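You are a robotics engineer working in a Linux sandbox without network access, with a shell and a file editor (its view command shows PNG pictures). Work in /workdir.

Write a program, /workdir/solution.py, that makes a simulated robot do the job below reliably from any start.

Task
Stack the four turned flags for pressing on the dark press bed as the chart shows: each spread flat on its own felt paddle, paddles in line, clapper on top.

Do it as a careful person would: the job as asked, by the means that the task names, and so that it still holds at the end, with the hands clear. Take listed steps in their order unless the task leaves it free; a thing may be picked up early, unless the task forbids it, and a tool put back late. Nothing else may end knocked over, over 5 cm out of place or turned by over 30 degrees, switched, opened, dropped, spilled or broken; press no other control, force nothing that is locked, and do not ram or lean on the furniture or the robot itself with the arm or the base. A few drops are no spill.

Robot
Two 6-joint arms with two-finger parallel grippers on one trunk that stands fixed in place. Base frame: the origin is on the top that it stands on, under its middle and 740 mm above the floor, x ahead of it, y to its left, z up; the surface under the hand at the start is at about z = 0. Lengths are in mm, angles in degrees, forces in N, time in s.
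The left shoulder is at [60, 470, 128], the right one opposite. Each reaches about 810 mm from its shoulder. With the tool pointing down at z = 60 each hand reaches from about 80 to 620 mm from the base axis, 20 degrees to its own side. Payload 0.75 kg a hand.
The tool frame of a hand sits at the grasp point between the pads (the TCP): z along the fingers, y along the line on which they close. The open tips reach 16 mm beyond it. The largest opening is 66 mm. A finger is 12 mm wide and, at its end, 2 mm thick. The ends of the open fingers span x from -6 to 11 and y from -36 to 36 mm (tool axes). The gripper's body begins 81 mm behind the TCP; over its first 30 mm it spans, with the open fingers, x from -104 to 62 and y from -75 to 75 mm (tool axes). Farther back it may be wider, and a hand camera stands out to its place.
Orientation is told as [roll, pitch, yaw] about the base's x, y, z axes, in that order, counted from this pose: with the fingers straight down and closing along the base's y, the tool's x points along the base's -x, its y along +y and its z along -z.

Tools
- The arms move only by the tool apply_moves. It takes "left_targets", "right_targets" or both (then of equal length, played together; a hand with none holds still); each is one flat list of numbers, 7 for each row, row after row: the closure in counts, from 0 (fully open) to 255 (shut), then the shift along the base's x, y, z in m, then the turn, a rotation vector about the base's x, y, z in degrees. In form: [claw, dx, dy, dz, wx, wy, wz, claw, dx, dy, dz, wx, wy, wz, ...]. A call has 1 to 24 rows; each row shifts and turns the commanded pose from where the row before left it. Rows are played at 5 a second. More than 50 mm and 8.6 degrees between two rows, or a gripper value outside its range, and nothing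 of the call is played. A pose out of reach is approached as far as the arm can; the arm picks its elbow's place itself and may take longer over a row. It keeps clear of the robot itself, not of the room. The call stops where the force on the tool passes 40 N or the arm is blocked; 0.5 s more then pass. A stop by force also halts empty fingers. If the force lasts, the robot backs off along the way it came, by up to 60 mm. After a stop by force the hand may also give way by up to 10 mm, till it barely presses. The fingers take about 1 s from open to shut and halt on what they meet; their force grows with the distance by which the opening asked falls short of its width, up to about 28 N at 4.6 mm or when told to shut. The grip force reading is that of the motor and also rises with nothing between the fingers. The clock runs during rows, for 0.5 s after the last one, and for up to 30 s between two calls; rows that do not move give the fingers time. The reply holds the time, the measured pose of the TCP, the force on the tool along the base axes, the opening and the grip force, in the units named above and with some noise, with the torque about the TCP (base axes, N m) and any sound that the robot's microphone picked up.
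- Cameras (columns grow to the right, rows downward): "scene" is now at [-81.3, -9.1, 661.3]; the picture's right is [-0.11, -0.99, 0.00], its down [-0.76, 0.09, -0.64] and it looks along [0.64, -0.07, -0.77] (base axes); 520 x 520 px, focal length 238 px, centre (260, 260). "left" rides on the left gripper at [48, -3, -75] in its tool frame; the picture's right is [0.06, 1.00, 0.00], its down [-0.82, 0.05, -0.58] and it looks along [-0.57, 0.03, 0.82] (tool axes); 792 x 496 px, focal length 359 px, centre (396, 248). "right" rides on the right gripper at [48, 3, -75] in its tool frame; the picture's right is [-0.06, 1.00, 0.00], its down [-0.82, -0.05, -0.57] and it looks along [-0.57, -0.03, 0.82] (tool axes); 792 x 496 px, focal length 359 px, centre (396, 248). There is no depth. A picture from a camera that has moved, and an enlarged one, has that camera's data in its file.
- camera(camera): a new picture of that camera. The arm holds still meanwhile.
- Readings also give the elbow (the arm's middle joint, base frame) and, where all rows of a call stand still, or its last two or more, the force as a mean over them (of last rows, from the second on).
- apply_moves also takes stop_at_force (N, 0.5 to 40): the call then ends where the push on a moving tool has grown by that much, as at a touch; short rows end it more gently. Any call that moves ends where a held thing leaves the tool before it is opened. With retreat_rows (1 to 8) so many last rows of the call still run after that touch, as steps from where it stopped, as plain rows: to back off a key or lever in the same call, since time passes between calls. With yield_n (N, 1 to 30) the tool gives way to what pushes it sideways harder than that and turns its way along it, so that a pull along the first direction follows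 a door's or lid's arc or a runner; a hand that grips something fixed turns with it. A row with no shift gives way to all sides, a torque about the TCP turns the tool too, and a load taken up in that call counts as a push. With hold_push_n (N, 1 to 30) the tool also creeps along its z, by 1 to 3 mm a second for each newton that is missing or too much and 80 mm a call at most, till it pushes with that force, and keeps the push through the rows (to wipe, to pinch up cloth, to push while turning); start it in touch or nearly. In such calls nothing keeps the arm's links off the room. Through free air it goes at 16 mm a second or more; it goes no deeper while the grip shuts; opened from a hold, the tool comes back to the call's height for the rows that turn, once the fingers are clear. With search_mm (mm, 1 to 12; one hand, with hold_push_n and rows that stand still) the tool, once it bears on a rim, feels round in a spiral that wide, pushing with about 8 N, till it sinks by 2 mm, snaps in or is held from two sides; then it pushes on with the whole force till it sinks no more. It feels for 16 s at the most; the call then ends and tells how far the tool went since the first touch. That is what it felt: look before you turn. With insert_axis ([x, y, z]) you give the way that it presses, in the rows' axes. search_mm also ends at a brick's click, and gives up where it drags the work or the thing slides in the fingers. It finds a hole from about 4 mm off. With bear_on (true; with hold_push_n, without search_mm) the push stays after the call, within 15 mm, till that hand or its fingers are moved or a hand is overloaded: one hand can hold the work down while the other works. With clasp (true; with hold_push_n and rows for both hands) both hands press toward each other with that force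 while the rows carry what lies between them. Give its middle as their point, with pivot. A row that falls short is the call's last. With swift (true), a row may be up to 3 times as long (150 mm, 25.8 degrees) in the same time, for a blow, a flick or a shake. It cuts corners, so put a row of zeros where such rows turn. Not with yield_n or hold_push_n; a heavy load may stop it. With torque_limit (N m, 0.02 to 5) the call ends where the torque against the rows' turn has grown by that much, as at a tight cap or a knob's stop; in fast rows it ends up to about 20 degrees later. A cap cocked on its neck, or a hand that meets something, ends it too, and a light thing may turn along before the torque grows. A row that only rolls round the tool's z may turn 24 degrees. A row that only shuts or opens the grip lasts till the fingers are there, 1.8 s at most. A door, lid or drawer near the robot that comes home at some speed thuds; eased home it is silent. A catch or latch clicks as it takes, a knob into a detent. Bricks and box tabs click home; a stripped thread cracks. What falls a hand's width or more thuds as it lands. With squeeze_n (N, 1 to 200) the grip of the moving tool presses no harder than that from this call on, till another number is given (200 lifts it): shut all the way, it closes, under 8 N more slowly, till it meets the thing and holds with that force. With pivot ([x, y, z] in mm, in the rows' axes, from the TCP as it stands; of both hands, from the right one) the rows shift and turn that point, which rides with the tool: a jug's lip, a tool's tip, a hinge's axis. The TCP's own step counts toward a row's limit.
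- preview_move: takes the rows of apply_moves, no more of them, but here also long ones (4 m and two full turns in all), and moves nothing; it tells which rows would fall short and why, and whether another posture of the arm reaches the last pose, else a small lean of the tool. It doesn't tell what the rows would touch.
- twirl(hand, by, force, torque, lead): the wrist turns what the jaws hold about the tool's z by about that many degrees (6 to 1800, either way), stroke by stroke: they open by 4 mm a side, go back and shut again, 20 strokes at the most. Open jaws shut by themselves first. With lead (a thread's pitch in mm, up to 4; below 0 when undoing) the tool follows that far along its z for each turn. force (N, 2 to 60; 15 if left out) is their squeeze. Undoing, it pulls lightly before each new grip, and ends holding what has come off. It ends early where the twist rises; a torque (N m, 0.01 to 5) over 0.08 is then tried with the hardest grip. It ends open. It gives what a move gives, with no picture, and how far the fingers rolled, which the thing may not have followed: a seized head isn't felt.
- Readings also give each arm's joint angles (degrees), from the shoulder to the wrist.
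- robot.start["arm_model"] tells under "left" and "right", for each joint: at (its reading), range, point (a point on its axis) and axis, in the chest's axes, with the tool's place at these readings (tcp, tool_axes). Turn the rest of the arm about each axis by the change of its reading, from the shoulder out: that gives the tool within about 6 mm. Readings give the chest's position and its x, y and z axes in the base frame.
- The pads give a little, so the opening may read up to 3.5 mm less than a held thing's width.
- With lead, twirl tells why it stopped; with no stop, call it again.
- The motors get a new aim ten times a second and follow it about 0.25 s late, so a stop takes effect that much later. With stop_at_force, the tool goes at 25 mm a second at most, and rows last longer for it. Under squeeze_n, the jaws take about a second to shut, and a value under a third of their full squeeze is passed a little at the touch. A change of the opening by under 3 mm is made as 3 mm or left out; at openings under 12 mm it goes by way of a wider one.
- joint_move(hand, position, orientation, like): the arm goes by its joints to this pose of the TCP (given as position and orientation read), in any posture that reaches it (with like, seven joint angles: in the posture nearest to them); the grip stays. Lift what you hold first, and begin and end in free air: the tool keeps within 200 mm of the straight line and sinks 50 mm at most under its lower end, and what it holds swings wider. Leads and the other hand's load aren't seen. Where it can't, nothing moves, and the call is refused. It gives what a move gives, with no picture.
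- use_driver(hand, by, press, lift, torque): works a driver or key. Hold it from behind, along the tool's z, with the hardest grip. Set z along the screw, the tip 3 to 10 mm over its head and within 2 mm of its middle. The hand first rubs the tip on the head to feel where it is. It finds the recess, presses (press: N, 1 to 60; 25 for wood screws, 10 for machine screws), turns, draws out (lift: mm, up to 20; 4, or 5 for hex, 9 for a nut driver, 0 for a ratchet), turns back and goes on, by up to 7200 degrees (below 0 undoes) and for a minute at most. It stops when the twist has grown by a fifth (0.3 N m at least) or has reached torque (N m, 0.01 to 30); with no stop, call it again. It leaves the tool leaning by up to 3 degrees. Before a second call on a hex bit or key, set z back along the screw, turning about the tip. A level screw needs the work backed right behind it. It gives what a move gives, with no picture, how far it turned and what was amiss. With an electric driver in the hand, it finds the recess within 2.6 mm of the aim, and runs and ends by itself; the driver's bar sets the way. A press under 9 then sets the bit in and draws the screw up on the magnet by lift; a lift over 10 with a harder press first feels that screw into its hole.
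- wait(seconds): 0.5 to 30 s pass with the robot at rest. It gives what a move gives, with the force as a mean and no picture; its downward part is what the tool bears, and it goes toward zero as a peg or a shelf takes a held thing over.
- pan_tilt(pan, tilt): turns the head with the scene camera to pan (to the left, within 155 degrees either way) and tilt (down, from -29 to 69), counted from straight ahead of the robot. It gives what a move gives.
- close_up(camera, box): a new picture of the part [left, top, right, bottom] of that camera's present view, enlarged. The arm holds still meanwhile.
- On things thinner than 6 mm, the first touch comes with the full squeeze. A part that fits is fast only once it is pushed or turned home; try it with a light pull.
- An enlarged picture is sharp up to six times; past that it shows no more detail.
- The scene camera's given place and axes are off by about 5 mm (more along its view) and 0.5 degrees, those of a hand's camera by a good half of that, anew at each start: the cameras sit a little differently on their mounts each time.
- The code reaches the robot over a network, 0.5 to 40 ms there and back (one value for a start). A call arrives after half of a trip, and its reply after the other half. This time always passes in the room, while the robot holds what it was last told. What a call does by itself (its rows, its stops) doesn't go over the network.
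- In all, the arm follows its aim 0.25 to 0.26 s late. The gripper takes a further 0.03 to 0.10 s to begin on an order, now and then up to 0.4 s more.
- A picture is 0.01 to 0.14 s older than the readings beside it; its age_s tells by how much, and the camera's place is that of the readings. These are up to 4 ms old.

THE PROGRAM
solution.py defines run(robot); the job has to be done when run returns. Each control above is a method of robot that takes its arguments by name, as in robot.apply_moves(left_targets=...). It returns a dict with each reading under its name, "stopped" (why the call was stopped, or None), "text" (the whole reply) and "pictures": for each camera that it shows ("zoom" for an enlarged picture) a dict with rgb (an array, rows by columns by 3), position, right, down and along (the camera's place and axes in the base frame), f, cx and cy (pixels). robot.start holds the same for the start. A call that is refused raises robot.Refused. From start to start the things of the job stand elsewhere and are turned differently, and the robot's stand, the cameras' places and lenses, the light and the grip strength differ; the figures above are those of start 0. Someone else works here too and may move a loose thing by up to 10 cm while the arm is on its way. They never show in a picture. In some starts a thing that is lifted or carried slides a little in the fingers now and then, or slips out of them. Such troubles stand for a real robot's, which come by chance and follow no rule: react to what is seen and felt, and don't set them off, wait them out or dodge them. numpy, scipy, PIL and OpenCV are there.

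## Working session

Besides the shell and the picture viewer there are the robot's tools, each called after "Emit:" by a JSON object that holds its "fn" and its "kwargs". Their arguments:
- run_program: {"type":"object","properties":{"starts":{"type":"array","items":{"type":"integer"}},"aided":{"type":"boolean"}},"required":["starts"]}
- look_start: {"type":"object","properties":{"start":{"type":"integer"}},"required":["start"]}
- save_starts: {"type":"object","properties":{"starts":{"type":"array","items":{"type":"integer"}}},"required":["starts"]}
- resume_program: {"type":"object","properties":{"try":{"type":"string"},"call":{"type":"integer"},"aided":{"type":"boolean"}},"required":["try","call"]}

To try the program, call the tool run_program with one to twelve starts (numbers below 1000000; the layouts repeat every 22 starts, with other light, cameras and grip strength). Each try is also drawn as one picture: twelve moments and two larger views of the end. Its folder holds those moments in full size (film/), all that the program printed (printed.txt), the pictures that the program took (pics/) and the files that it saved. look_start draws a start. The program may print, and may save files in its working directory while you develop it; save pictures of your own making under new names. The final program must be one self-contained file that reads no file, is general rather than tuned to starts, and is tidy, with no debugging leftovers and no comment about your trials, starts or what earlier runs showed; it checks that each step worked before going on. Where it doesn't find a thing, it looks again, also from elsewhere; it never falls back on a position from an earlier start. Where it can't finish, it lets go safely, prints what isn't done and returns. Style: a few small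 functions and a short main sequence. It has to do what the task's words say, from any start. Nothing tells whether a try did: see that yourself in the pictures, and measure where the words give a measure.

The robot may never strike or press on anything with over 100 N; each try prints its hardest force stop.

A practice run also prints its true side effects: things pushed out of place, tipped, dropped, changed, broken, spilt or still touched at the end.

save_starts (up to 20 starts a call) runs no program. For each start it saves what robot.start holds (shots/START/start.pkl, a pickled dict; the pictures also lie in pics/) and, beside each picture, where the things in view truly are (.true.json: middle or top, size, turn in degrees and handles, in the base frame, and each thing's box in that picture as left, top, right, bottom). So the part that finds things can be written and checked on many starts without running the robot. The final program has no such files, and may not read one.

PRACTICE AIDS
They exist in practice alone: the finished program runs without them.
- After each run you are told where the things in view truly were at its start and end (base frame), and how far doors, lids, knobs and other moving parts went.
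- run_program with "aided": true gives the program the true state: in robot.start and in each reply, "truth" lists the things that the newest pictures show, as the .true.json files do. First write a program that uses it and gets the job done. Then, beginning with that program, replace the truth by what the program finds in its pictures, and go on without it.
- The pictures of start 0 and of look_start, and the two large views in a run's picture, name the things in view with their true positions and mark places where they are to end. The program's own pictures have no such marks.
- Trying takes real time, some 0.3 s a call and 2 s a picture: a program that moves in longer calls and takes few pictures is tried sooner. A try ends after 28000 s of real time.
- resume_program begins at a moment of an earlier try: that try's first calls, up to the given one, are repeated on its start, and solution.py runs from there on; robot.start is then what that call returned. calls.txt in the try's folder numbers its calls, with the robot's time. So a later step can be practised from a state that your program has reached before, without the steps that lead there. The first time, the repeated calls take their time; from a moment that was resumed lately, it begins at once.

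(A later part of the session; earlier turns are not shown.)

```bash
cd /workdir && cat build.sh && wc -l src/*.py && cat src/e_task.py
```

```text
#!/bin/sh
cd /workdir; cat src/a_geometry.py src/b_vision.py src/c_arm.py src/d_cell.py src/e_task.py "$@" > solution.py; python3 -m py_compile solution.py
   71 src/a_geometry.py
  300 src/b_vision.py
  242 src/c_arm.py
  388 src/d_cell.py
  430 src/e_task.py
 1431 total
# ---------------------------------------------------------------- choosing how to take things

HOLDS = {"paddle": (-82, 3, 30), "clapper": (0, 36, 26)}   # the fingertips' x and z on it, its width there
PINCH = 30                                                 # the opening that gathers a fold of a flag
PINCHES = [pose(10, yaw=turn) @ TIPS for turn in (90, -90)]
COMFORT = (5, 5, 26, 5, 5, 4)                              # how far plans stay from the joints' limits
POSTS = ((60, 470, 82), (60, -470, 82), (0, 10, 60))       # the robot's own columns: x, y, radius
GUARD = np.array([(62 * np.cos(angle), 100 * np.sin(angle), 40) for angle in np.radians(range(0, 360, 15))]
                 + [(50 * np.cos(angle), 50 * np.sin(angle), 0) for angle in np.radians(range(0, 360, 30))])
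SPOTS = [*product(range(200, 400, 20), range(-100, 101, 20), [12]),    # where to put a thing aside: board, table
         *product(range(200, 400, 20), range(-500, -399, 20), [0])]
MOST_PUSH = 42                                             # the bed has to stay within 50 of its place


def in_room(cell, hand, points):
    """Whether the hand with these points of it stays off the wall, the chart and the robot's own columns."""
    points = apply(hand, points)
    x, y, z = apply(inv(cell.board.pose), points).T
    return y.max() < 530 and (x - z / 5 < np.where(abs(y) < 260, 185, 290)).all() and all(
        norm(part[:, :2] - post[:2], axis=1).min() > post[2] - spare - cell.leeway
        for post in POSTS for part, spare in ((apply(hand, GUARD), 0), (points, 22)))


def hand_points(gap):
    parts = moving_parts(gap)
    blends = [share * parts[:, None] + (1 - share) * parts[:, :, None] for share in (0.2, 0.4)]
    return np.vstack([np.reshape(blends, (-1, 3)), BODY])


def has_room(cell, thing, hand, gap):
    """Whether the hand, at work on a thing, touches nothing else."""
    points = apply(hand, hand_points(gap))
    below = ground(cell.besides(thing), points, margin=4)[0]
    return in_room(cell, hand, hand_points(gap)) and (points[:, 2] > below - 3).all()


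def fits(cell, thing, where, margin):
    """Whether the thing, put there, would keep a margin to the others."""
    there = Thing(thing.kind, where, thing.shape)
    neighbours = [other for other in cell.besides(thing) if other not in cell.riders(thing)
                  and other.place[2] + max((box[3] for box in other.shape.boxes), default=2) > where[2, 3] + 4]
    return all(np.min(one.distance(other.rim), initial=99) > margin
               for neighbour in neighbours for one, other in ((there, neighbour), (neighbour, there)))


def carrying(cell, thing, start, goal):
    """A thing's poses over start and goal, high enough to pass over what lies between."""
    height = max(cell.height_along(start, goal, 100, thing), start[2, 3]) + (28 if thing.kind in HOLDS else 82)
    return [raised(where, height - where[2, 3]) for where in (start, goal)]


def effort(cell, arm, thing, start, grip, goal):
    """How awkward it is for an arm to take a thing by this grip from start to goal; inf if it can't."""
    gap = HOLDS[thing.kind][2] + 24 if thing.kind in HOLDS else PINCH
    hands = [where @ grip for where in (start, goal, *carrying(cell, thing, start, goal))]
    margin = np.subtract(COMFORT, (0, 0, cell.leeway / 3, 0, 0, 0))
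    joints = [arm.joints_for(hand, margin) for hand in hands + [hand @ pose(z=HOVER) for hand in hands[:2]]]
    if any(one is None for one in joints) or not all(has_room(cell, thing, hand, gap) for hand in hands[:2]):
        return np.inf
    if max(arm.elbow(one)[1] for one in joints) > ELBOW_ROOM - 6:
        return np.inf
    if any(norm(between(hand, failed) * (1, 1, 0.2, 3, 3, 1)) < 20 for hand in hands for failed in arm.no_go):
        return np.inf
    path = arm.line(joints[2], hands[3], pivot=inv(grip)[:3, 3])
    rim = apply(inv(grip), thing.shape.rim)
    points = np.vstack([BODY, rim]) if in_room(cell, hands[2], rim) else BODY
    if path is None or not all(in_room(cell, arm.pose_at(one), points) for one in path):
        return np.inf
    return len(path) + tilt(grip) - grip[0, 0]


def grips(thing, lean):
    """The hand's poses on a thing in which it can take it, leaning by so much."""
    if thing.kind in PRINTS:
        return PINCHES
    x, z, _ = HOLDS[thing.kind]
    tips = pose(x - lean / 5 * (thing.kind == "paddle"), 0, z + lean / 15)
    return [tips @ pose(yaw=turn, pitch=pitch) @ TIPS for turn, pitch in product((0, 180), {lean, -lean})]


def best_way(cell, arm, thing, start, goals):
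    """The easiest grip and goal for an arm, or None."""
    for lean in (0, 12, 24, 35) if thing.kind in HOLDS else [0]:
        ways = list(product(grips(thing, lean), goals))
        efforts = [effort(cell, arm, thing, start, *way) for way in ways]
        if min(efforts) < np.inf:
            return ways[np.argmin(efforts)]
    return None


def plan_aside(cell, thing, goals):
    """Arm, grip and goal to move a thing to a free place from which the right arm gets it to its seat, or None."""
    arms = [arm for arm in (cell.left, cell.right) if best_way(cell, arm, thing, thing.pose, [thing.pose])]
    spots = [(*spot, yaw) for spot in SPOTS for yaw in (0, 90, -90, 180)] if arms and thing.kind in HOLDS else []
    for x, y, z, yaw in sorted(spots, key=lambda spot: np.hypot(spot[0] - 60, 470 + abs(spot[1])) + abs(spot[3]) / 3):
        spot = pose(x, y, z, yaw) @ pose(-HOLDS[thing.kind][0])
        if (cell.board.distance(spot[:3, 3])[0] < -50 or z == 0) and fits(cell, thing, spot, 15):
            for arm in arms:
                way = best_way(cell, arm, thing, thing.pose, [spot])
                if way and best_way(cell, cell.right, thing, spot, goals):
                    return arm, *way
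    return None


def lies_free(cell, thing, where):
    """Whether the thing, slid there, would be well supported and apart from the others."""
    rim = apply(where, thing.shape.rim)
    if thing.kind in HOLDS:
        return cell.board.distance(where[:3, 3])[0] < -25 and fits(cell, thing, where, 4)
    apart = all(norm(rim[:, None] - other.rim, axis=2).min() > 8 for other in cell.loose if other is not thing)
    level = np.ptp(ground(cell.things, rim, margin=12)[0]) < 1
    return apart and level and has_room(cell, thing, where @ PINCHES[0], PINCH + 20)


def plan_slide(cell, thing, goals):
    """Arm, touch and goal to slide a thing that can't be taken where it lies to the nearest place where it can."""
    if thing.kind in PRINTS:
        points = thing.shape.rim[::3] * 0.7
        points = points[np.argsort(-cell.bed.distance(apply(thing.pose, points))[0])[:3]]
    else:
        points = [(x, 0, 10.7 if thing.kind == "paddle" else 56) for x in (0, 30, -30)]
        points = [point for point in points if cell.board.distance(apply(thing.pose, point))[0] < -20]
    touches = [pose(*point, turn) @ TIPS for point in points for turn in range(0, 360, 30)]
    for more, least, angle in product((30, 12) if thing.kind in HOLDS else [12], range(10, 111, 10), range(0, 360, 15)):
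        enough, goal = (pose(*apply(pose(yaw=angle), (way, 0, 0))) @ thing.pose for way in (least, least + more))
        for arm in (cell.right, cell.left) if lies_free(cell, thing, goal) else ():
            if all(best_way(cell, arm, thing, where, [where] if thing.kind in HOLDS else goals)
                   for where in (enough, goal)):
                efforts = [effort(cell, arm, thing, thing.pose, touch, goal) for touch in touches]
                if np.isfinite(efforts).any():
                    return arm, touches[np.isfinite(efforts).argmax()], goal
    cell.leeway = min(cell.leeway + 8, 24)
    raise Trouble(f"no hand can get at the {thing.kind}")


# ---------------------------------------------------------------- handling

def take_hold(arm, thing, grip, least_gap, most_gap):
    if not least_gap < arm.gap < most_gap:
        raise Trouble(f"the fingers didn't get hold of the {thing.kind}")
    held = inv(thing.pose) @ arm.pose
    if thing.kind in HOLDS:    # the pads have drawn it in line
        held = frame(held[:3, 3] * (1, 0, 1), grip[:3, :3])
    arm.load, arm.origin, arm.grip, arm.first_grip = thing, thing.pose, held, held


def check_load(cell, arm):
    if not arm.holding:
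        raise Trouble(f"the {arm.load.kind} has slipped out of the fingers")
    cell.look(arm)


def carry(cell, arm, goal):
    """Lift the load and take it over a goal."""
    start, end = carrying(cell, arm.load, arm.pose @ inv(arm.grip), goal)
    arm.move(start @ arm.grip, 15)
    check_load(cell, arm)
    arm.move(end @ arm.grip, 20, pivot=inv(arm.grip)[:3, 3])


def lift_off(arm):
    arm.move(arm.reachable(arm.pose @ pose(z=60)), 15)
    arm.fingers(WIDEST)


def let_go(arm):
    """Open the fingers just enough, and lift them off."""
    arm.fingers(HOLDS[arm.load.kind][2] + 20 if arm.load and arm.load.kind in HOLDS else max(PINCH, arm.opening))
    arm.load = None
    lift_off(arm)


def set_down(cell, arm, goal):
    """Carry the load to a goal, given as a function, and leave it there. A flag lands tip first."""
    thing = arm.load
    carry(cell, arm, goal() @ pose(-65 * (thing.kind in PRINTS)))
    check_load(cell, arm)
    if thing.kind in PRINTS:
        arm.move(goal() @ pose(6, z=20) @ arm.grip, 8, within=2.5)
        arm.follow(raised(goal(), 9) @ arm.grip, 4)
    else:
        arm.move(raised(goal(), 14) @ arm.grip, 8, within=1.5)
        check_load(cell, arm)
        arm.touch_down(raised(goal(), -2) @ arm.grip, 2)
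    cell.put(thing, arm.origin, goal())
    let_go(arm)
    cell.locate(arm, thing)


def move_rigid(cell, arm, thing, grip, goal):
    """Pick up a paddle or the clapper and set it down at a goal."""
    width = HOLDS[thing.kind][2]
    if cell.approach(arm, thing, grip):
        arm.fingers(width + 24)
        arm.move(thing.pose @ grip, 10, within=2)
        arm.fingers(0)
        take_hold(arm, thing, grip, width - 5, width + 5)
        set_down(cell, arm, goal)


def set_fingertips(cell, arm, thing, touch, opening, force):
    """Set the fingertips down on a thing; False if it turns out to have moved."""
    if not cell.approach(arm, thing, touch):
        return False
    arm.fingers(opening)
    arm.touch_down(thing.pose @ touch, force)
    return True


def move_flag(cell, arm, flag, grip, goal):
    """Pinch up a fold of a flag and lay the flag down at a goal."""
    if set_fingertips(cell, arm, flag, grip, PINCH, 5):
        cell.pinched.add(flag.kind)
        arm.opening, flag.shape = 0, CREASED[flag.kind]
        arm.press(5, 5, squeeze_n=8)
        take_hold(arm, flag, grip, 0.8, 10)
        set_down(cell, arm, goal)


def smooth(cell, flag):
    """Set the fingertips lightly on both sides of a flag's crease, and draw it apart."""
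    arm, way = cell.right, best_way(cell, cell.right, flag, flag.pose, [flag.pose])
    if way and set_fingertips(cell, arm, flag, way[0], 20, 2):
        arm.fingers(38)
        lift_off(arm)
        cell.locate(arm, flag)


def slide(cell, arm, thing, touch, goal):
    """Slide a thing to a goal under the fingertips."""
    if set_fingertips(cell, arm, thing, touch, 0 if thing.kind in PRINTS else 44, 5):
        arm.follow(goal @ inv(thing.pose) @ arm.pose, 6, hold_push_n=5)
        cell.put(thing, thing.pose, goal)
        lift_off(arm)
        cell.locate(arm, thing)


def pat_down(cell, arm, paddle):
    """Press on a paddle that the crease of the flag below still holds up."""
    touch = min((pose(15, 0, 10.7, turn) @ TIPS for turn in range(0, 360, 90)),
                key=lambda one: effort(cell, arm, paddle, paddle.pose, one, paddle.pose))
    if set_fingertips(cell, arm, paddle, touch, PINCH, 6):
        arm.press(6, 10)
        lift_off(arm)
        cell.locate(arm, paddle)


def shift_bed(cell):
    """Push the bed a little farther onto the board if it might tip, or if it lies over flags."""
    arm, bed = cell.right, cell.bed
    free = [flag for flag in cell.loose if flag.kind in PRINTS and has_room(cell, flag, flag.pose @ PINCHES[0], PINCH)]
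    if len(free) == 4 and cell.board.distance(bed.place)[0] < -30:
        return
    inward = cell.board.place - bed.place
    turn = max(range(0, 360, 90), key=lambda yaw: (bed.pose @ pose(yaw=yaw))[:3, 0] @ inward)
    push = 0
    while push + cell.bed_pushed < MOST_PUSH and fits(cell, bed, bed.pose @ pose(yaw=turn) @ pose(push + 2), 2):
        push += 2
    if push < 10:
        return
    if not cell.approach(arm, bed, pose(yaw=turn) @ pose(-120, z=8) @ TIPS):
        raise Trouble("the bed is not where it seemed to be")
    start = bed.pose
    lean = pose(pitch=-22) @ TIPS    # fingertips first: the fingers' backs would wedge the bed down
    side = pose(*bed.place[:2], 20, heading(bed.pose) + turn) @ pose(-100)
    arm.move(side @ pose(-20, z=20) @ lean, 10, pivot=(0, 0, -16))
    arm.move(side @ pose(-15) @ lean, 10, within=2)
    cell.bed_pushed += push
    arm.move(side @ pose(push, z=4) @ lean, 6)
    arm.move(side @ pose(push - 30, z=14) @ lean, 10)
    let_go(arm)
    cell.survey()
    if norm(bed.place - start[:3, 3]) < push / 2:
        cell.bed_pushed -= push / 2
        raise Trouble("the bed didn't give way")


# ---------------------------------------------------------------- the job

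TRIES = 16
LAYERS = [kind for flag in CHART_ORDER for kind in ("paddle", flag)] + ["clapper"]


def seat(cell, kind, turn=0):
    """Where the next layer belongs: flags in the middle of the felt, the rest in line with what is below."""
    offset = pose(9, z=24) if cell.top is cell.bed else pose(13, z=10.7) if kind in PRINTS else pose(z=13)
    return cell.top.pose @ offset @ pose(yaw=turn)


def seats(cell, kind):
    return [seat(cell, kind, turn) for turn in ((0, 180) if kind == "clapper" else (0,))]


def misfit(cell, thing):
    """How far a thing is from its seat along and about each axis, in shares of what is allowed."""
    in_line = thing.kind == "paddle" and cell.top is not cell.bed
    shift, turn = ((22, 10), 25) if thing.kind in PRINTS else ((6, 5), 4) if in_line else ((12, 10), 6)
    errors = [abs(between(np.eye(4), inv(where) @ thing.pose)) for where in seats(cell, thing.kind)]
    return min(errors, key=norm) / (*shift, 3, 2.5, 2.5, turn)


def untidy(cell):
    """Whether a layer has shifted under the top one, and it is still worth restacking."""
    return cell.put_aside < 5 and cell.juts_out()


def clear_away(cell, thing):
    """Put a paddle or the clapper aside, to get at what is below it."""
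    if not (plan := plan_aside(cell, thing, [thing.pose])):
        raise Trouble(f"there is no room to put the {thing.kind} aside")
    cell.put_aside += 1
    move_rigid(cell, plan[0], thing, plan[1], lambda: plan[2])


def bring(cell, thing):
    """Take one step that gets a thing nearer to its seat."""
    goals, off, below = seats(cell, thing.kind), misfit(cell, thing), cell.top
    rise = thing.place[2] - goals[0][2, 3]
    if below.distance(thing.place)[0] < -20 and (rise < -7 or rise > 9 and tilt(thing.pose) < 2):
        raise Trouble("the stack is not as high as it seemed")
    if thing.kind == "paddle" and cell.stack and off[[0, 1, 5]].max() < min(off[2:5].max(), 2.5) and off.max() < 3.5:
        pat_down(cell, cell.right, thing)
    elif way := best_way(cell, cell.right, thing, thing.pose, goals):
        move, offset = move_flag if thing.kind in PRINTS else move_rigid, inv(below.pose) @ way[1]
        move(cell, cell.right, thing, way[0], lambda: below.pose @ offset)
    elif plan := plan_aside(cell, thing, goals):
        move_rigid(cell, plan[0], thing, plan[1], lambda: plan[2])
        if not cell.in_place(cell.overview(), below) or untidy(cell):
            raise Trouble("the stack is not as it was left")
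    else:
        arm, touch, goal = plan_slide(cell, thing, goals)
        slide(cell, arm, thing, touch, goal)


def inspect(cell, thing):
    """Look from close by at a thing on the stack."""
    cell.travel(cell.right, seat(cell, thing.kind) @ pose(-70, z=110))
    cell.right.fingers(WIDEST)
    cell.locate(cell.right, thing)


def settle(cell, thing):
    """Bring a thing to its seat, until a look shows that it sits there."""
    for attempt in range(8):
        if misfit(cell, thing).max() < max(1, attempt / 4):
            return
        bring(cell, thing)
    raise Trouble(f"the {thing.kind} doesn't come to sit on the stack")


def flatten(cell, flag):
    """Smooth a flag that is too rucked for the next paddle to press it flat; lay it anew if that doesn't help."""
    for enough, remedy in ((0.82, smooth), (0.8, smooth), (0.76, bring), (0.8, smooth), (0.76, None)):
        if laid_out(cell.last_view, cell.top)[1] >= enough:
            return
        if remedy:
            remedy(cell, flag)
            settle(cell, flag)
    print(f"The {flag.kind} flag doesn't come to lie quite flat.")


def choose(cell, kind):
    """The thing for the next layer: a paddle that bears the next flag, or else the nearest bare one."""
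    upcoming, place = LAYERS[len(cell.stack):][:2], seat(cell, kind)[:3, 3]
    return min(cell.seek(kind), key=lambda thing: norm(thing.place - place) + sum(
        -2000 if flag.kind in upcoming else 2000 for flag in cell.riders(thing)))


def add_layer(cell, kind):
    thing = choose(cell, kind)
    if misfit(cell, thing).max() < 3:
        inspect(cell, thing)
    settle(cell, thing)
    if kind in PRINTS:
        flatten(cell, thing)
    cell.loose.remove(thing)
    cell.stack.append(thing)
    if untidy(cell):
        raise Trouble("something juts out of the stack")


def obstruction(cell):
    """The uppermost thing that has to come off the bed before stacking can go on, or None."""
    if not cell.heap:
        return cell.top if untidy(cell) else None
    kind, thing = LAYERS[len(cell.stack)], max(cell.heap, key=lambda one: one.place[2])
    is_next = kind in HOLDS and cell.heap == [choose(cell, kind)] and thing.place[2] < seat(cell, kind)[2, 3] + 9
    return None if is_next else thing


def make_safe(cell, arm):
    """Put back what the hand still holds, and lift the hand clear."""
    origin = arm.origin
    try:
        if arm.load and arm.holding:
            set_down(cell, arm, lambda: origin)
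    except Trouble as trouble:
        print("While putting back:", trouble)
        if arm.load and arm.holding:
            load = arm.pose @ inv(arm.grip)
            arm.touch_down(raised(arm.pose, cell.height_along(load, load, 30, arm.load) - load[2, 3]), 2)
    if arm.pose[2, 3] < 220:
        let_go(arm)


def run(robot):
    cell, troubles = Cell(robot), []
    for tries_left in reversed(range(TRIES)):
        try:
            for arm in (cell.left, cell.right):
                make_safe(cell, arm)
            cell.survey()
            if not tries_left or len(cell.stack) == len(LAYERS) and not untidy(cell):
                break
            if thing := obstruction(cell):
                clear_away(cell, thing)
                continue
            if not cell.stack:
                shift_bed(cell)
            for kind in LAYERS[len(cell.stack):]:
                add_layer(cell, kind)
        except (Trouble, robot.Refused, np.linalg.LinAlgError) as trouble:
            print("Looking again:", trouble)
            troubles.append((len(cell.stack), str(trouble)))
            if troubles.count(troubles[-1]) > 2:    # come at it another way
                cell.right.no_go.append(cell.right.pose)
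    if missing := LAYERS[len(cell.stack):]:
        print("Not stacked:", ", ".join(missing))
    else:
        print("A paddle is out of line." if cell.juts_out() else "The stack is complete.")
```

```bash
cd /workdir && cat src/d_cell.py
```

```text
# ---------------------------------------------------------------- knowing where things are

WORK_AREA = (90, 550, -640, 600)    # least and greatest x, least and greatest y
SCENE_DOUBT = spread(4, 4, 6, 0.5, 0.5, 0.3)
IN_HAND = spread(1, 0.4, 0.8, 0.3, 2, 0.4)
HOVER = 75
# Where to begin a fit of the hand's pose: added doubt, and errors of the three wrist joints.
WRIST_GUESSES = [(0, 0, 0, 0), (0.25, 0, 0, 0),
                 *sorted(product([0.5], (0, -3, 3, -6, 6), (0, -2, 2), (0, -3, 3)), key=norm)]
# Poses that are easily mistaken for each other.
OTHER_CORNER = pose(33.3, 38, yaw=111) @ pose(-33.3, 38)
ALIKE = {"paddle": [pose(), pose(yaw=180)], "clapper": [pose(), pose(yaw=90)], "bed": [pose()],
         "board": [pose(y=y) for y in range(-16, 17, 8)],
         **dict.fromkeys(CHART_ORDER, [pose(), OTHER_CORNER, inv(OTHER_CORNER)])}
# A flag's print: its two hues and its brightness against the table's, and the spread of its brightness.
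PRINTS = dict(deer=(-0.1, -0.11, -0.18, 0.41), holly=(0.72, 1.5, -0.37, 0.08),
              star=(-0.27, -0.17, 0.13, 0.05), forest=(-0.27, -0.31, -0.38, 0.65))
# Hand poses from which to look for what the scene camera doesn't show.
LOOKOUTS = [("right", pose(370, -500, 130, 90)), ("right", pose(260, -500, 130, 90)), ("right", pose(200, -330, 220)),
            ("right", pose(200, -60, 220)), ("left", pose(200, 170, 220)), ("left", pose(300, 400, 220))]


def has_print(view, flag, things):
    """Whether the view shows this flag's own print inside its outline."""
    inner = apply(flag.pose, np.vstack([flag.shape.rim * part for part in (0.3, 0.5, 0.6, 0.7, 0.8, 0.85)]))
    outer = apply(flag.pose, np.vstack([points + 4 * normal for points, normal in flag.shape.lines]))
    inner, outer = (points[view.shows(points + (0, 0, 1), things)] for points in (inner, outer))
    if min(len(inner), len(outer)) < 6:
        return False
    table = np.median(sample(view.colours, view.project(outer)) - ground(things, outer, flag.place[2] - 7)[1], 0)
    colours = sample(view.colours, view.project(inner)) - table
    seen = (*np.median(colours, 0), np.ptp(np.percentile(colours[:, 2], (20, 90))))
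    unlike = {name: norm(np.subtract(expected, seen)) for name, expected in PRINTS.items()}
    return min(unlike, key=unlike.get) == flag.kind and unlike[flag.kind] < (0.8 if flag.kind == "holly" else 0.27)


def laid_out(view, paddle):
    """The pose of a flag laid on a paddle and how far it is spread (1 is fully), by what it covers of the felt."""
    points = grid(pose(z=11.5), 63, 40, 1)
    colours = sample(view.colours, view.project(apply(paddle.pose, points)))
    shown = view.shows(apply(paddle.pose, points), [])
    bare = shown & (abs(points[..., 1]) > 0.38 * points[..., 0] + 27)
    change = colours - (np.median(colours[bare], 0) if bare.any() else colours)
    labels = patches(shown & ((norm(change[..., :2], axis=2) > 0.14) | (abs(change[..., 2] + 0.05) > 0.115)))
    covered = points[labels == max(np.bincount(labels[labels > 0], minlength=1).argmax(), 1)]
    if len(covered) < 1200:
        return None, 0
    x, y, _ = middle = covered.mean(0)
    dx, dy, _ = middle - covered[covered[:, 0] < covered[:, 0].min() + 4].mean(0)
    axis = pose(x, y, 10.7, np.degrees(np.arctan2(dy, dx)))
    along = apply(inv(axis), covered)[:, 0]
    return paddle.pose @ axis @ pose(np.percentile(along, 95) - 25.5), min(np.ptp(along) / 100, len(covered) / 3550)


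def levelled(thing, things, eye, limit):
    """The thing's pose, laid flat on what is below it if it is well supported and tilts less than the limit."""
    heights = ground(things, apply(thing.pose, [*product((-8, 8), (-8, 8), [0])]), thing.place[2] - 3)[0]
    supported = np.ptp(heights) <= 1 and abs(thing.place[2] - heights[0]) <= 10
    if not thing.shape.boxes or not supported or tilt(thing.pose) > limit:
        return thing.pose
    ray = thing.place - eye
    return pose(*thing.place + ray * (heights[0] - thing.place[2]) / ray[2], heading(thing.pose))


def plausible(view, thing, things, height):
    """Whether enough of the thing's outline is seen, in its own colours and on some support."""
    least = 200 if thing.kind == "board" else 20 if thing.shape.give == 1 else 36
    if thing.matched < max(least, {"board": 0.4, "clapper": 0.6}.get(thing.kind, 0.65) * thing.shown):
        return False
    if thing.kind in PRINTS:
        return abs(ground(things, thing.place, height - 7)[0] - height) < 4 and has_print(view, thing, things)
    return -15 < ground(things, thing.place)[0] - height < 8


def find(view, things, kind, height, area=WORK_AREA, count=1, camera_doubt=STEADY, shape=None, apart=45):
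    """Up to `count` things of a kind that the view shows in the area at about this height, apart from known ones."""
    found, carrier = [], view.carrier
    for start in candidates(view, things, shape or SHAPES[kind], height, area, count + 2):
        tries = [Thing(kind, start @ other, shape) for other in ALIKE[kind]]
        for thing in tries:
            thing.pose = fit(view, things + found + [thing], {thing: own_slack(thing)}, camera_doubt)[2][thing]
            view.carrier = carrier
        thing = max(tries, key=lambda one: 3 * one.matched - one.shown)
        taken = any(norm(other.place - thing.place) < apart for other in things + found if other.kind == kind)
        if not taken and plausible(view, thing, things, height):
            thing.pose = levelled(thing, things, view.eye, 6)
            found.append(thing)
    return sorted(found, key=weakness)[:count]


def weakness(thing):
    return thing.shown - 2 * thing.matched


def around(place, radius):
    return place[0] - radius, place[0] + radius, place[1] - radius, place[1] + radius


def own_slack(thing):
    """The doubt about a thing that is looked for; only the bed and the paddles show their tilt well."""
    return FREE if thing.kind in ("bed", "paddle") else FLAT


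def usual_slack(thing):
    return KNOWN if tilt(thing.pose) < 0.8 else FREE / 4


class Cell:
    """The robot, and what it knows of the things in front of it."""

    def __init__(self, robot):
        self.robot, self.right, self.left = robot, Arm(robot, "right"), Arm(robot, "left")
        self.board = self.bed = self.scene_camera = self.tiles = self.last_view = None
        self.stack = []    # what has been put on the bed for good, lowest first
        self.loose = []
        self.pinched, self.bed_pushed, self.put_aside = set(), 0, 0
        self.leeway = 0    # how much nearer to itself the robot may plan, when nothing else is left

    @property
    def things(self):
        return [thing for thing in (self.board, self.bed) if thing] + self.stack + self.loose

    def besides(self, thing):
        return [other for other in self.things if other is not thing]

    @property
    def top(self):
        """The uppermost rigid part of the stack."""
        return [thing for thing in (self.bed, *self.stack) if thing.shape.boxes][-1]

    @property
    def heap(self):
        """The rigid things that lie loose on the stack."""
        return [thing for thing in self.loose if thing.shape.boxes and thing.place[2] > self.top.place[2] + 6
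                and self.top.distance(thing.place)[0] < 30]

    def riders(self, thing):
        """The flags that lie on a paddle."""
        return [flag for flag in self.things if flag.kind in PRINTS and thing.kind == "paddle"
                and (abs(apply(inv(thing.pose), flag.place) - (0, 0, 12)) < (67, 50, 7)).all()]

    def put(self, thing, origin, goal):
        """Note that a thing has been moved, with any flag on it."""
        thing.pose = origin
        riders = self.riders(thing)
        for flag in riders:
            on_felt = inv(origin) @ flag.pose
            flag.pose = goal @ pose(*on_felt[:2, 3], 10.7, heading(on_felt))
        thing.pose = goal
        self.loose += [one for one in self.stack if one in (thing, *riders)]
        self.stack = [one for one in self.stack if one not in self.loose]

    def juts_out(self):
        """Whether the last picture shows felt or light wood beside the stack, where the bed should be bare."""
        if len(self.stack) < 3:
            return False
        view, points = self.last_view, grid(raised(self.bed.pose, 24), 86, 86, 2)
        shown = view.shows(points, [Thing(thing.kind, thing.pose, ROOMY_PADDLE) if thing.kind == "paddle" else thing
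                                    for thing in self.besides(self.bed)])
        if not shown.any():
            return False
        colours = sample(view.colours, view.project(points))
        colours = colours - np.median(colours[shown], 0) + COLOURS["bed"]
        unlike = [norm(colours - COLOURS[name], axis=2) for name in ("bed", "felt", "wood")]
        return np.count_nonzero(patches(shown & (np.argmin(unlike, 0) > 0))) > 90

    def overview(self):
        """The work area as the scene camera sees it past the parked arms, joined from three enlarged pictures."""
        self.park(self.left)
        self.park(self.right)
        if self.tiles is None:
            self.robot.pan_tilt(pan=0, tilt=58)
            picture = self.robot.camera(camera="scene")["pictures"]["scene"]
            self.scene_camera = camera_pose(picture)
            pixels = View(picture, self.scene_camera, np.eye(4)).project([*product((140, 530), (-610, 590), [0])])
            size = int(max(np.ptp(pixels, axis=0) / (3, 1))) + 1
            left, top = ((pixels.min(0) + pixels.max(0)) / 2 - (1.5 * size, size / 2)).astype(int).tolist()
            self.tiles = [[left + k * size, top, left + (k + 1) * size, top + size] for k in range(3)]
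        tiles = [self.robot.close_up(camera="scene", box=box)["pictures"]["zoom"] for box in self.tiles]
        rgb = tiles[0]["rgb"] * 1.0
        for tile in tiles[1:]:
            rgb = np.hstack([rgb, tile["rgb"] * np.median((rgb[:, -1] + 1) / (tile["rgb"][:, 0] + 1.0), 0)])
        self.last_view = View({**tiles[0], "rgb": rgb}, self.scene_camera, np.eye(4))
        return self.last_view

    def survey(self):
        """Find everything anew with the scene camera."""
        view, first = self.overview(), self.board is None
        self.loose = [thing for thing in self.heap if self.in_place(view, thing)]
        if first or not self.in_place(view, self.board, 4):
            self.find_board(view, SCENE_DOUBT if first else STEADY)
        self.find_bed(view)
        stack, heap, upset = list(self.stack), list(self.loose), self.juts_out()
        while self.stack and not (self.in_place(view, self.stack[-1]) and self.in_place(view, self.top)):
            gone = self.stack.pop()
            area = around(gone.place, 160)
            self.loose += find(view, self.things, gone.kind, gone.place[2], area, shape=gone.shape, apart=20)
        self.find_all(view)
        if self.stack != stack and self.missing("paddle") and not upset:    # a poor view doesn't disprove the stack
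            self.stack, self.loose = stack, heap
            self.find_all(view)
        if first:
            slacks = {thing: usual_slack(thing) / 4 + spread(7, 7, 0, 0, 0, 1) for thing in self.things}
            self.adopt(fit(view, self.things, slacks, SCENE_DOUBT)[2])
            self.scene_camera = view.carrier

    def find_board(self, view, camera_doubt):
        """Find the board, and by its known size correct the scene camera's given pose."""
        for board in find(view, [], "board", 0, camera_doubt=camera_doubt):
            board.pose = fit(view, [board], {board: spread(15, 15, 0.1, 0.03, 0.03, 4)}, camera_doubt)[2][board]
            self.board = board
        if self.board is None:
            raise Trouble("the board is not to be seen")

    def in_place(self, view, thing, within=12):
        seen = fit(view, self.things, {thing: FLAT})[2][thing]
        return (thing.shown < 12 or thing.confirmed and norm(between(thing.pose, seen)) < within
                or self.lies_creased(view, thing))

    def lies_creased(self, view, thing):
        """Whether a pinched flag, whose outline can't be trusted, shows its print where it is expected."""
        return thing.kind in self.pinched and has_print(view, thing, self.besides(thing))

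    def find_bed(self, view):
        """Find the bed, and carry the stack along if the bed has moved."""
        if self.stack and self.in_place(view, self.bed):
            return
        beds = find(view, [self.board] + self.stack, "bed", 12)
        if not beds:
            raise Trouble("the press bed is not to be seen")
        now, self.bed = beds[0].pose, self.bed or beds[0]
        now = now @ pose(yaw=90 * round(wrapped(heading(self.bed.pose) - heading(now)) / 90))
        for thing in self.stack:
            thing.pose = now @ inv(self.bed.pose) @ thing.pose
        self.bed.pose = now

    def missing(self, kind):
        return (4 if kind == "paddle" else 1) - sum(thing.kind == kind for thing in self.things)

    def find_all(self, view):
        for kind in ("paddle", "clapper", *CHART_ORDER):
            self.find_loose(view, kind)

    def find_loose(self, view, kind, area=WORK_AREA):
        """Find what is missing of a kind: on the board, on the table, or on top of something else."""
        bases = [thing for thing in dict.fromkeys((self.top, self.bed, *self.loose)) if thing.kind in ("bed", "paddle")]
        if kind == "clapper":    # its outline would also fit the bare bed, or a paddle on the board
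            bases = [thing for thing in bases if thing.place[2] > 30]
        levels = [(12, area), (0, area)] + [
            (base.place[2] + base.shape.boxes[0][3] - 2 * (kind in PRINTS), around(base.place, 130)) for base in bases]
        shape, count, found = CREASED[kind] if kind in self.pinched else None, self.missing(kind), []
        for height, where in levels:
            if sum(thing.matched > 0.75 * thing.shown for thing in found) < count:
                found += find(view, self.things + found, kind, height, where, count, shape=shape)
        if shape and not found and self.top.kind == "paddle" and not self.heap + self.riders(self.top):
            laid = laid_out(view, self.top)[0]    # it may lie there, rucked out of shape
            found = [] if laid is None else [Thing(kind, laid, shape)]
        self.loose += sorted(found, key=weakness)[:count]

    def seek(self, kind):
        """The loose things of a kind; the hands look for them if none is known."""
        for side, lookout in (*LOOKOUTS, (None, None)):
            if known := [thing for thing in self.loose if thing.kind == kind]:
                return known
            if side:
                self.travel(arm := getattr(self, side), lookout)
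                self.find_loose(self.look(arm), kind, around(apply(lookout, (100, 0, 0)), 220))
        raise Trouble(f"no {kind} is to be seen")

    def adopt(self, poses):
        """Take over fitted poses; what lay flat keeps its height."""
        for thing, seen in poses.items():
            if thing.confirmed:
                thing.pose = seen if tilt(thing.pose) > 0.8 else pose(*seen[:2, 3], thing.place[2], heading(seen))

    def landmarks(self, arm):
        """What a hand can go by: neither its load, nor flags shrunk by a pinch, nor covered paddles."""
        things = self.besides(arm.load)
        covered = [thing for thing in self.stack if ground(things, thing.place)[0] > thing.place[2] + 20]
        return [thing for thing in things if thing.kind not in self.pinched and thing not in covered]

    def align(self, arm, view, slacks, landmarks):
        """Correct the arm's pose by a view; if that fits badly, try with more doubt and with the wrist bent."""
        error, doubt, shares = arm.error, arm.doubt, {}

        def attempt(more_doubt, *bend):
            arm.error, arm.doubt = error + np.pad(bend, (3, 6)), doubt + more_doubt * arm.first_doubt
            view.carrier = arm.pose
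            correction, remaining, poses = fit(view, self.things, slacks, arm.pose_doubt)
            arm.learn(correction, remaining)
            matched, shown = np.sum([(thing.matched, thing.shown) for thing in landmarks], 0)
            return matched / max(shown, 80) if any(bend) else (matched + 18) / (shown + 18), poses

        for guess in WRIST_GUESSES:
            shares[guess], poses = attempt(*guess)
            if shares[guess] > (0.8 if any(guess[1:]) or not error.any() else 0.48):
                return poses
        share, poses = attempt(*max(shares, key=shares.get))
        if share < 0.55:
            arm.error, arm.doubt = error, doubt
            raise Trouble(f"the {arm.side} hand's picture doesn't show things where they were")
        return poses

    def look(self, arm, target=None):
        """Take a picture with the hand; correct by it the poses of the arm and of the things near it."""
        view = self.last_view = arm.view()
        if arm.load:
            self.see_load(arm, view)
        slacks = {thing: FLAT if thing is self.top else usual_slack(thing) for thing in self.landmarks(arm)}
        others = [thing for thing in slacks if thing is not target]
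        if target in slacks:
            slacks[target] = own_slack(target)
        poses = self.align(arm, view, slacks, others)
        self.adopt({thing: poses[thing] for thing in others[1:] if norm(thing.place - arm.pose[:3, 3]) < 220})
        if target and target not in slacks:
            poses = fit(view, self.things, {target: FLAT})[2]
        if target and target.confirmed and target.shape.boxes:
            target.pose = poses[target]
        elif target:
            self.adopt({target: poses[target]})
        return view

    def see_load(self, arm, view):
        """Measure by its felt how a paddle sits between the pads, which let it slide and swing but not twist."""
        load, axes = arm.load, arm.pose[:3, :3]
        load.pose = arm.pose @ inv(arm.grip)
        if load.kind != "paddle":
            return
        felt = Thing("felt", arm.pose @ inv(arm.first_grip))
        lever = felt.place - apply(arm.pose, (0, 0, -16))
        effect = np.block([[axes, np.radians(np.cross(axes.T, lever)).T], [0 * axes, axes]])
        for scale in (1, 12):
            seen = fit(view, [felt], {felt: scale * effect @ IN_HAND @ effect.T})[2][felt]
            load.matched, load.shown = felt.matched, felt.shown
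            if felt.matched >= 0.55 * felt.shown:
                load.pose, arm.grip = seen, inv(seen) @ arm.pose
                return
        raise Trouble("the paddle has slipped in the fingers")

    def locate(self, arm, thing):
        """Bring a thing's pose up to date with the hand's camera; returns how far it changed."""
        before, others = thing.pose, self.besides(thing)
        view = self.look(arm, thing)
        doubtful = not thing.confirmed or thing.kind in PRINTS and thing.matched < 0.8 * thing.shown
        if doubtful and thing in self.riders(self.top) and (laid := laid_out(view, self.top)[0]) is not None:
            thing.pose = laid
        elif doubtful and not self.lies_creased(view, thing):
            found = find(view, others, thing.kind, thing.place[2], around(thing.place, 125), shape=thing.shape)
            if found and (not thing.confirmed or found[0].matched > thing.matched + 5):
                thing.pose = found[0].pose
            elif thing.matched < max(10, (0.55 if thing.kind in PRINTS else 0.42) * thing.shown):
                raise Trouble(f"the {thing.kind} is not where it was")
        thing.pose = levelled(thing, others, view.eye, 2.5)
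        return norm(between(before, thing.pose))

    def height_along(self, start, end, width, but=None):
        """The highest thing within some width of a straight way."""
        return ground(self.besides(but), np.linspace(start[:3, 3], end[:3, 3], 30), margin=width)[0].max()

    def travel(self, arm, hand):
        """Take the empty hand to a pose, over whatever stands on the way and with the other arm clear."""
        if hand[1, 3] * arm.pivots[1, 1] < 400 * 470:
            self.park(self.left if arm is self.right else self.right)
        here = arm.pose
        if norm(between(here, hand)[[0, 1, 5]]) > 20:
            safe = self.height_along(here, hand, 70) + 45
            for end in (here, hand):
                if end[2, 3] < safe - 5:
                    arm.move(arm.reachable(raised(end, safe - end[2, 3])))
        if arm.line(arm.joints, hand) is None:
            arm.move(pose(360, (here[1, 3] + hand[1, 3]) / 2, 200))
        arm.move(hand)

    def park(self, arm):
        rest = pose(340, np.sign(arm.pivots[1, 1]) * 450, 290)
        if norm(between(arm.pose, rest)) > 40:
            self.travel(arm, rest)

    def approach(self, arm, thing, grip):
        """Bring the open hand close over a grip on the thing; False if the thing turns out to have moved."""
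        for height, allowed in ((HOVER, 20), (25, 8)):
            self.travel(arm, thing.pose @ grip @ pose(z=height))
            arm.fingers(WIDEST)
            if self.locate(arm, thing) > allowed:
                return False
        return True
```

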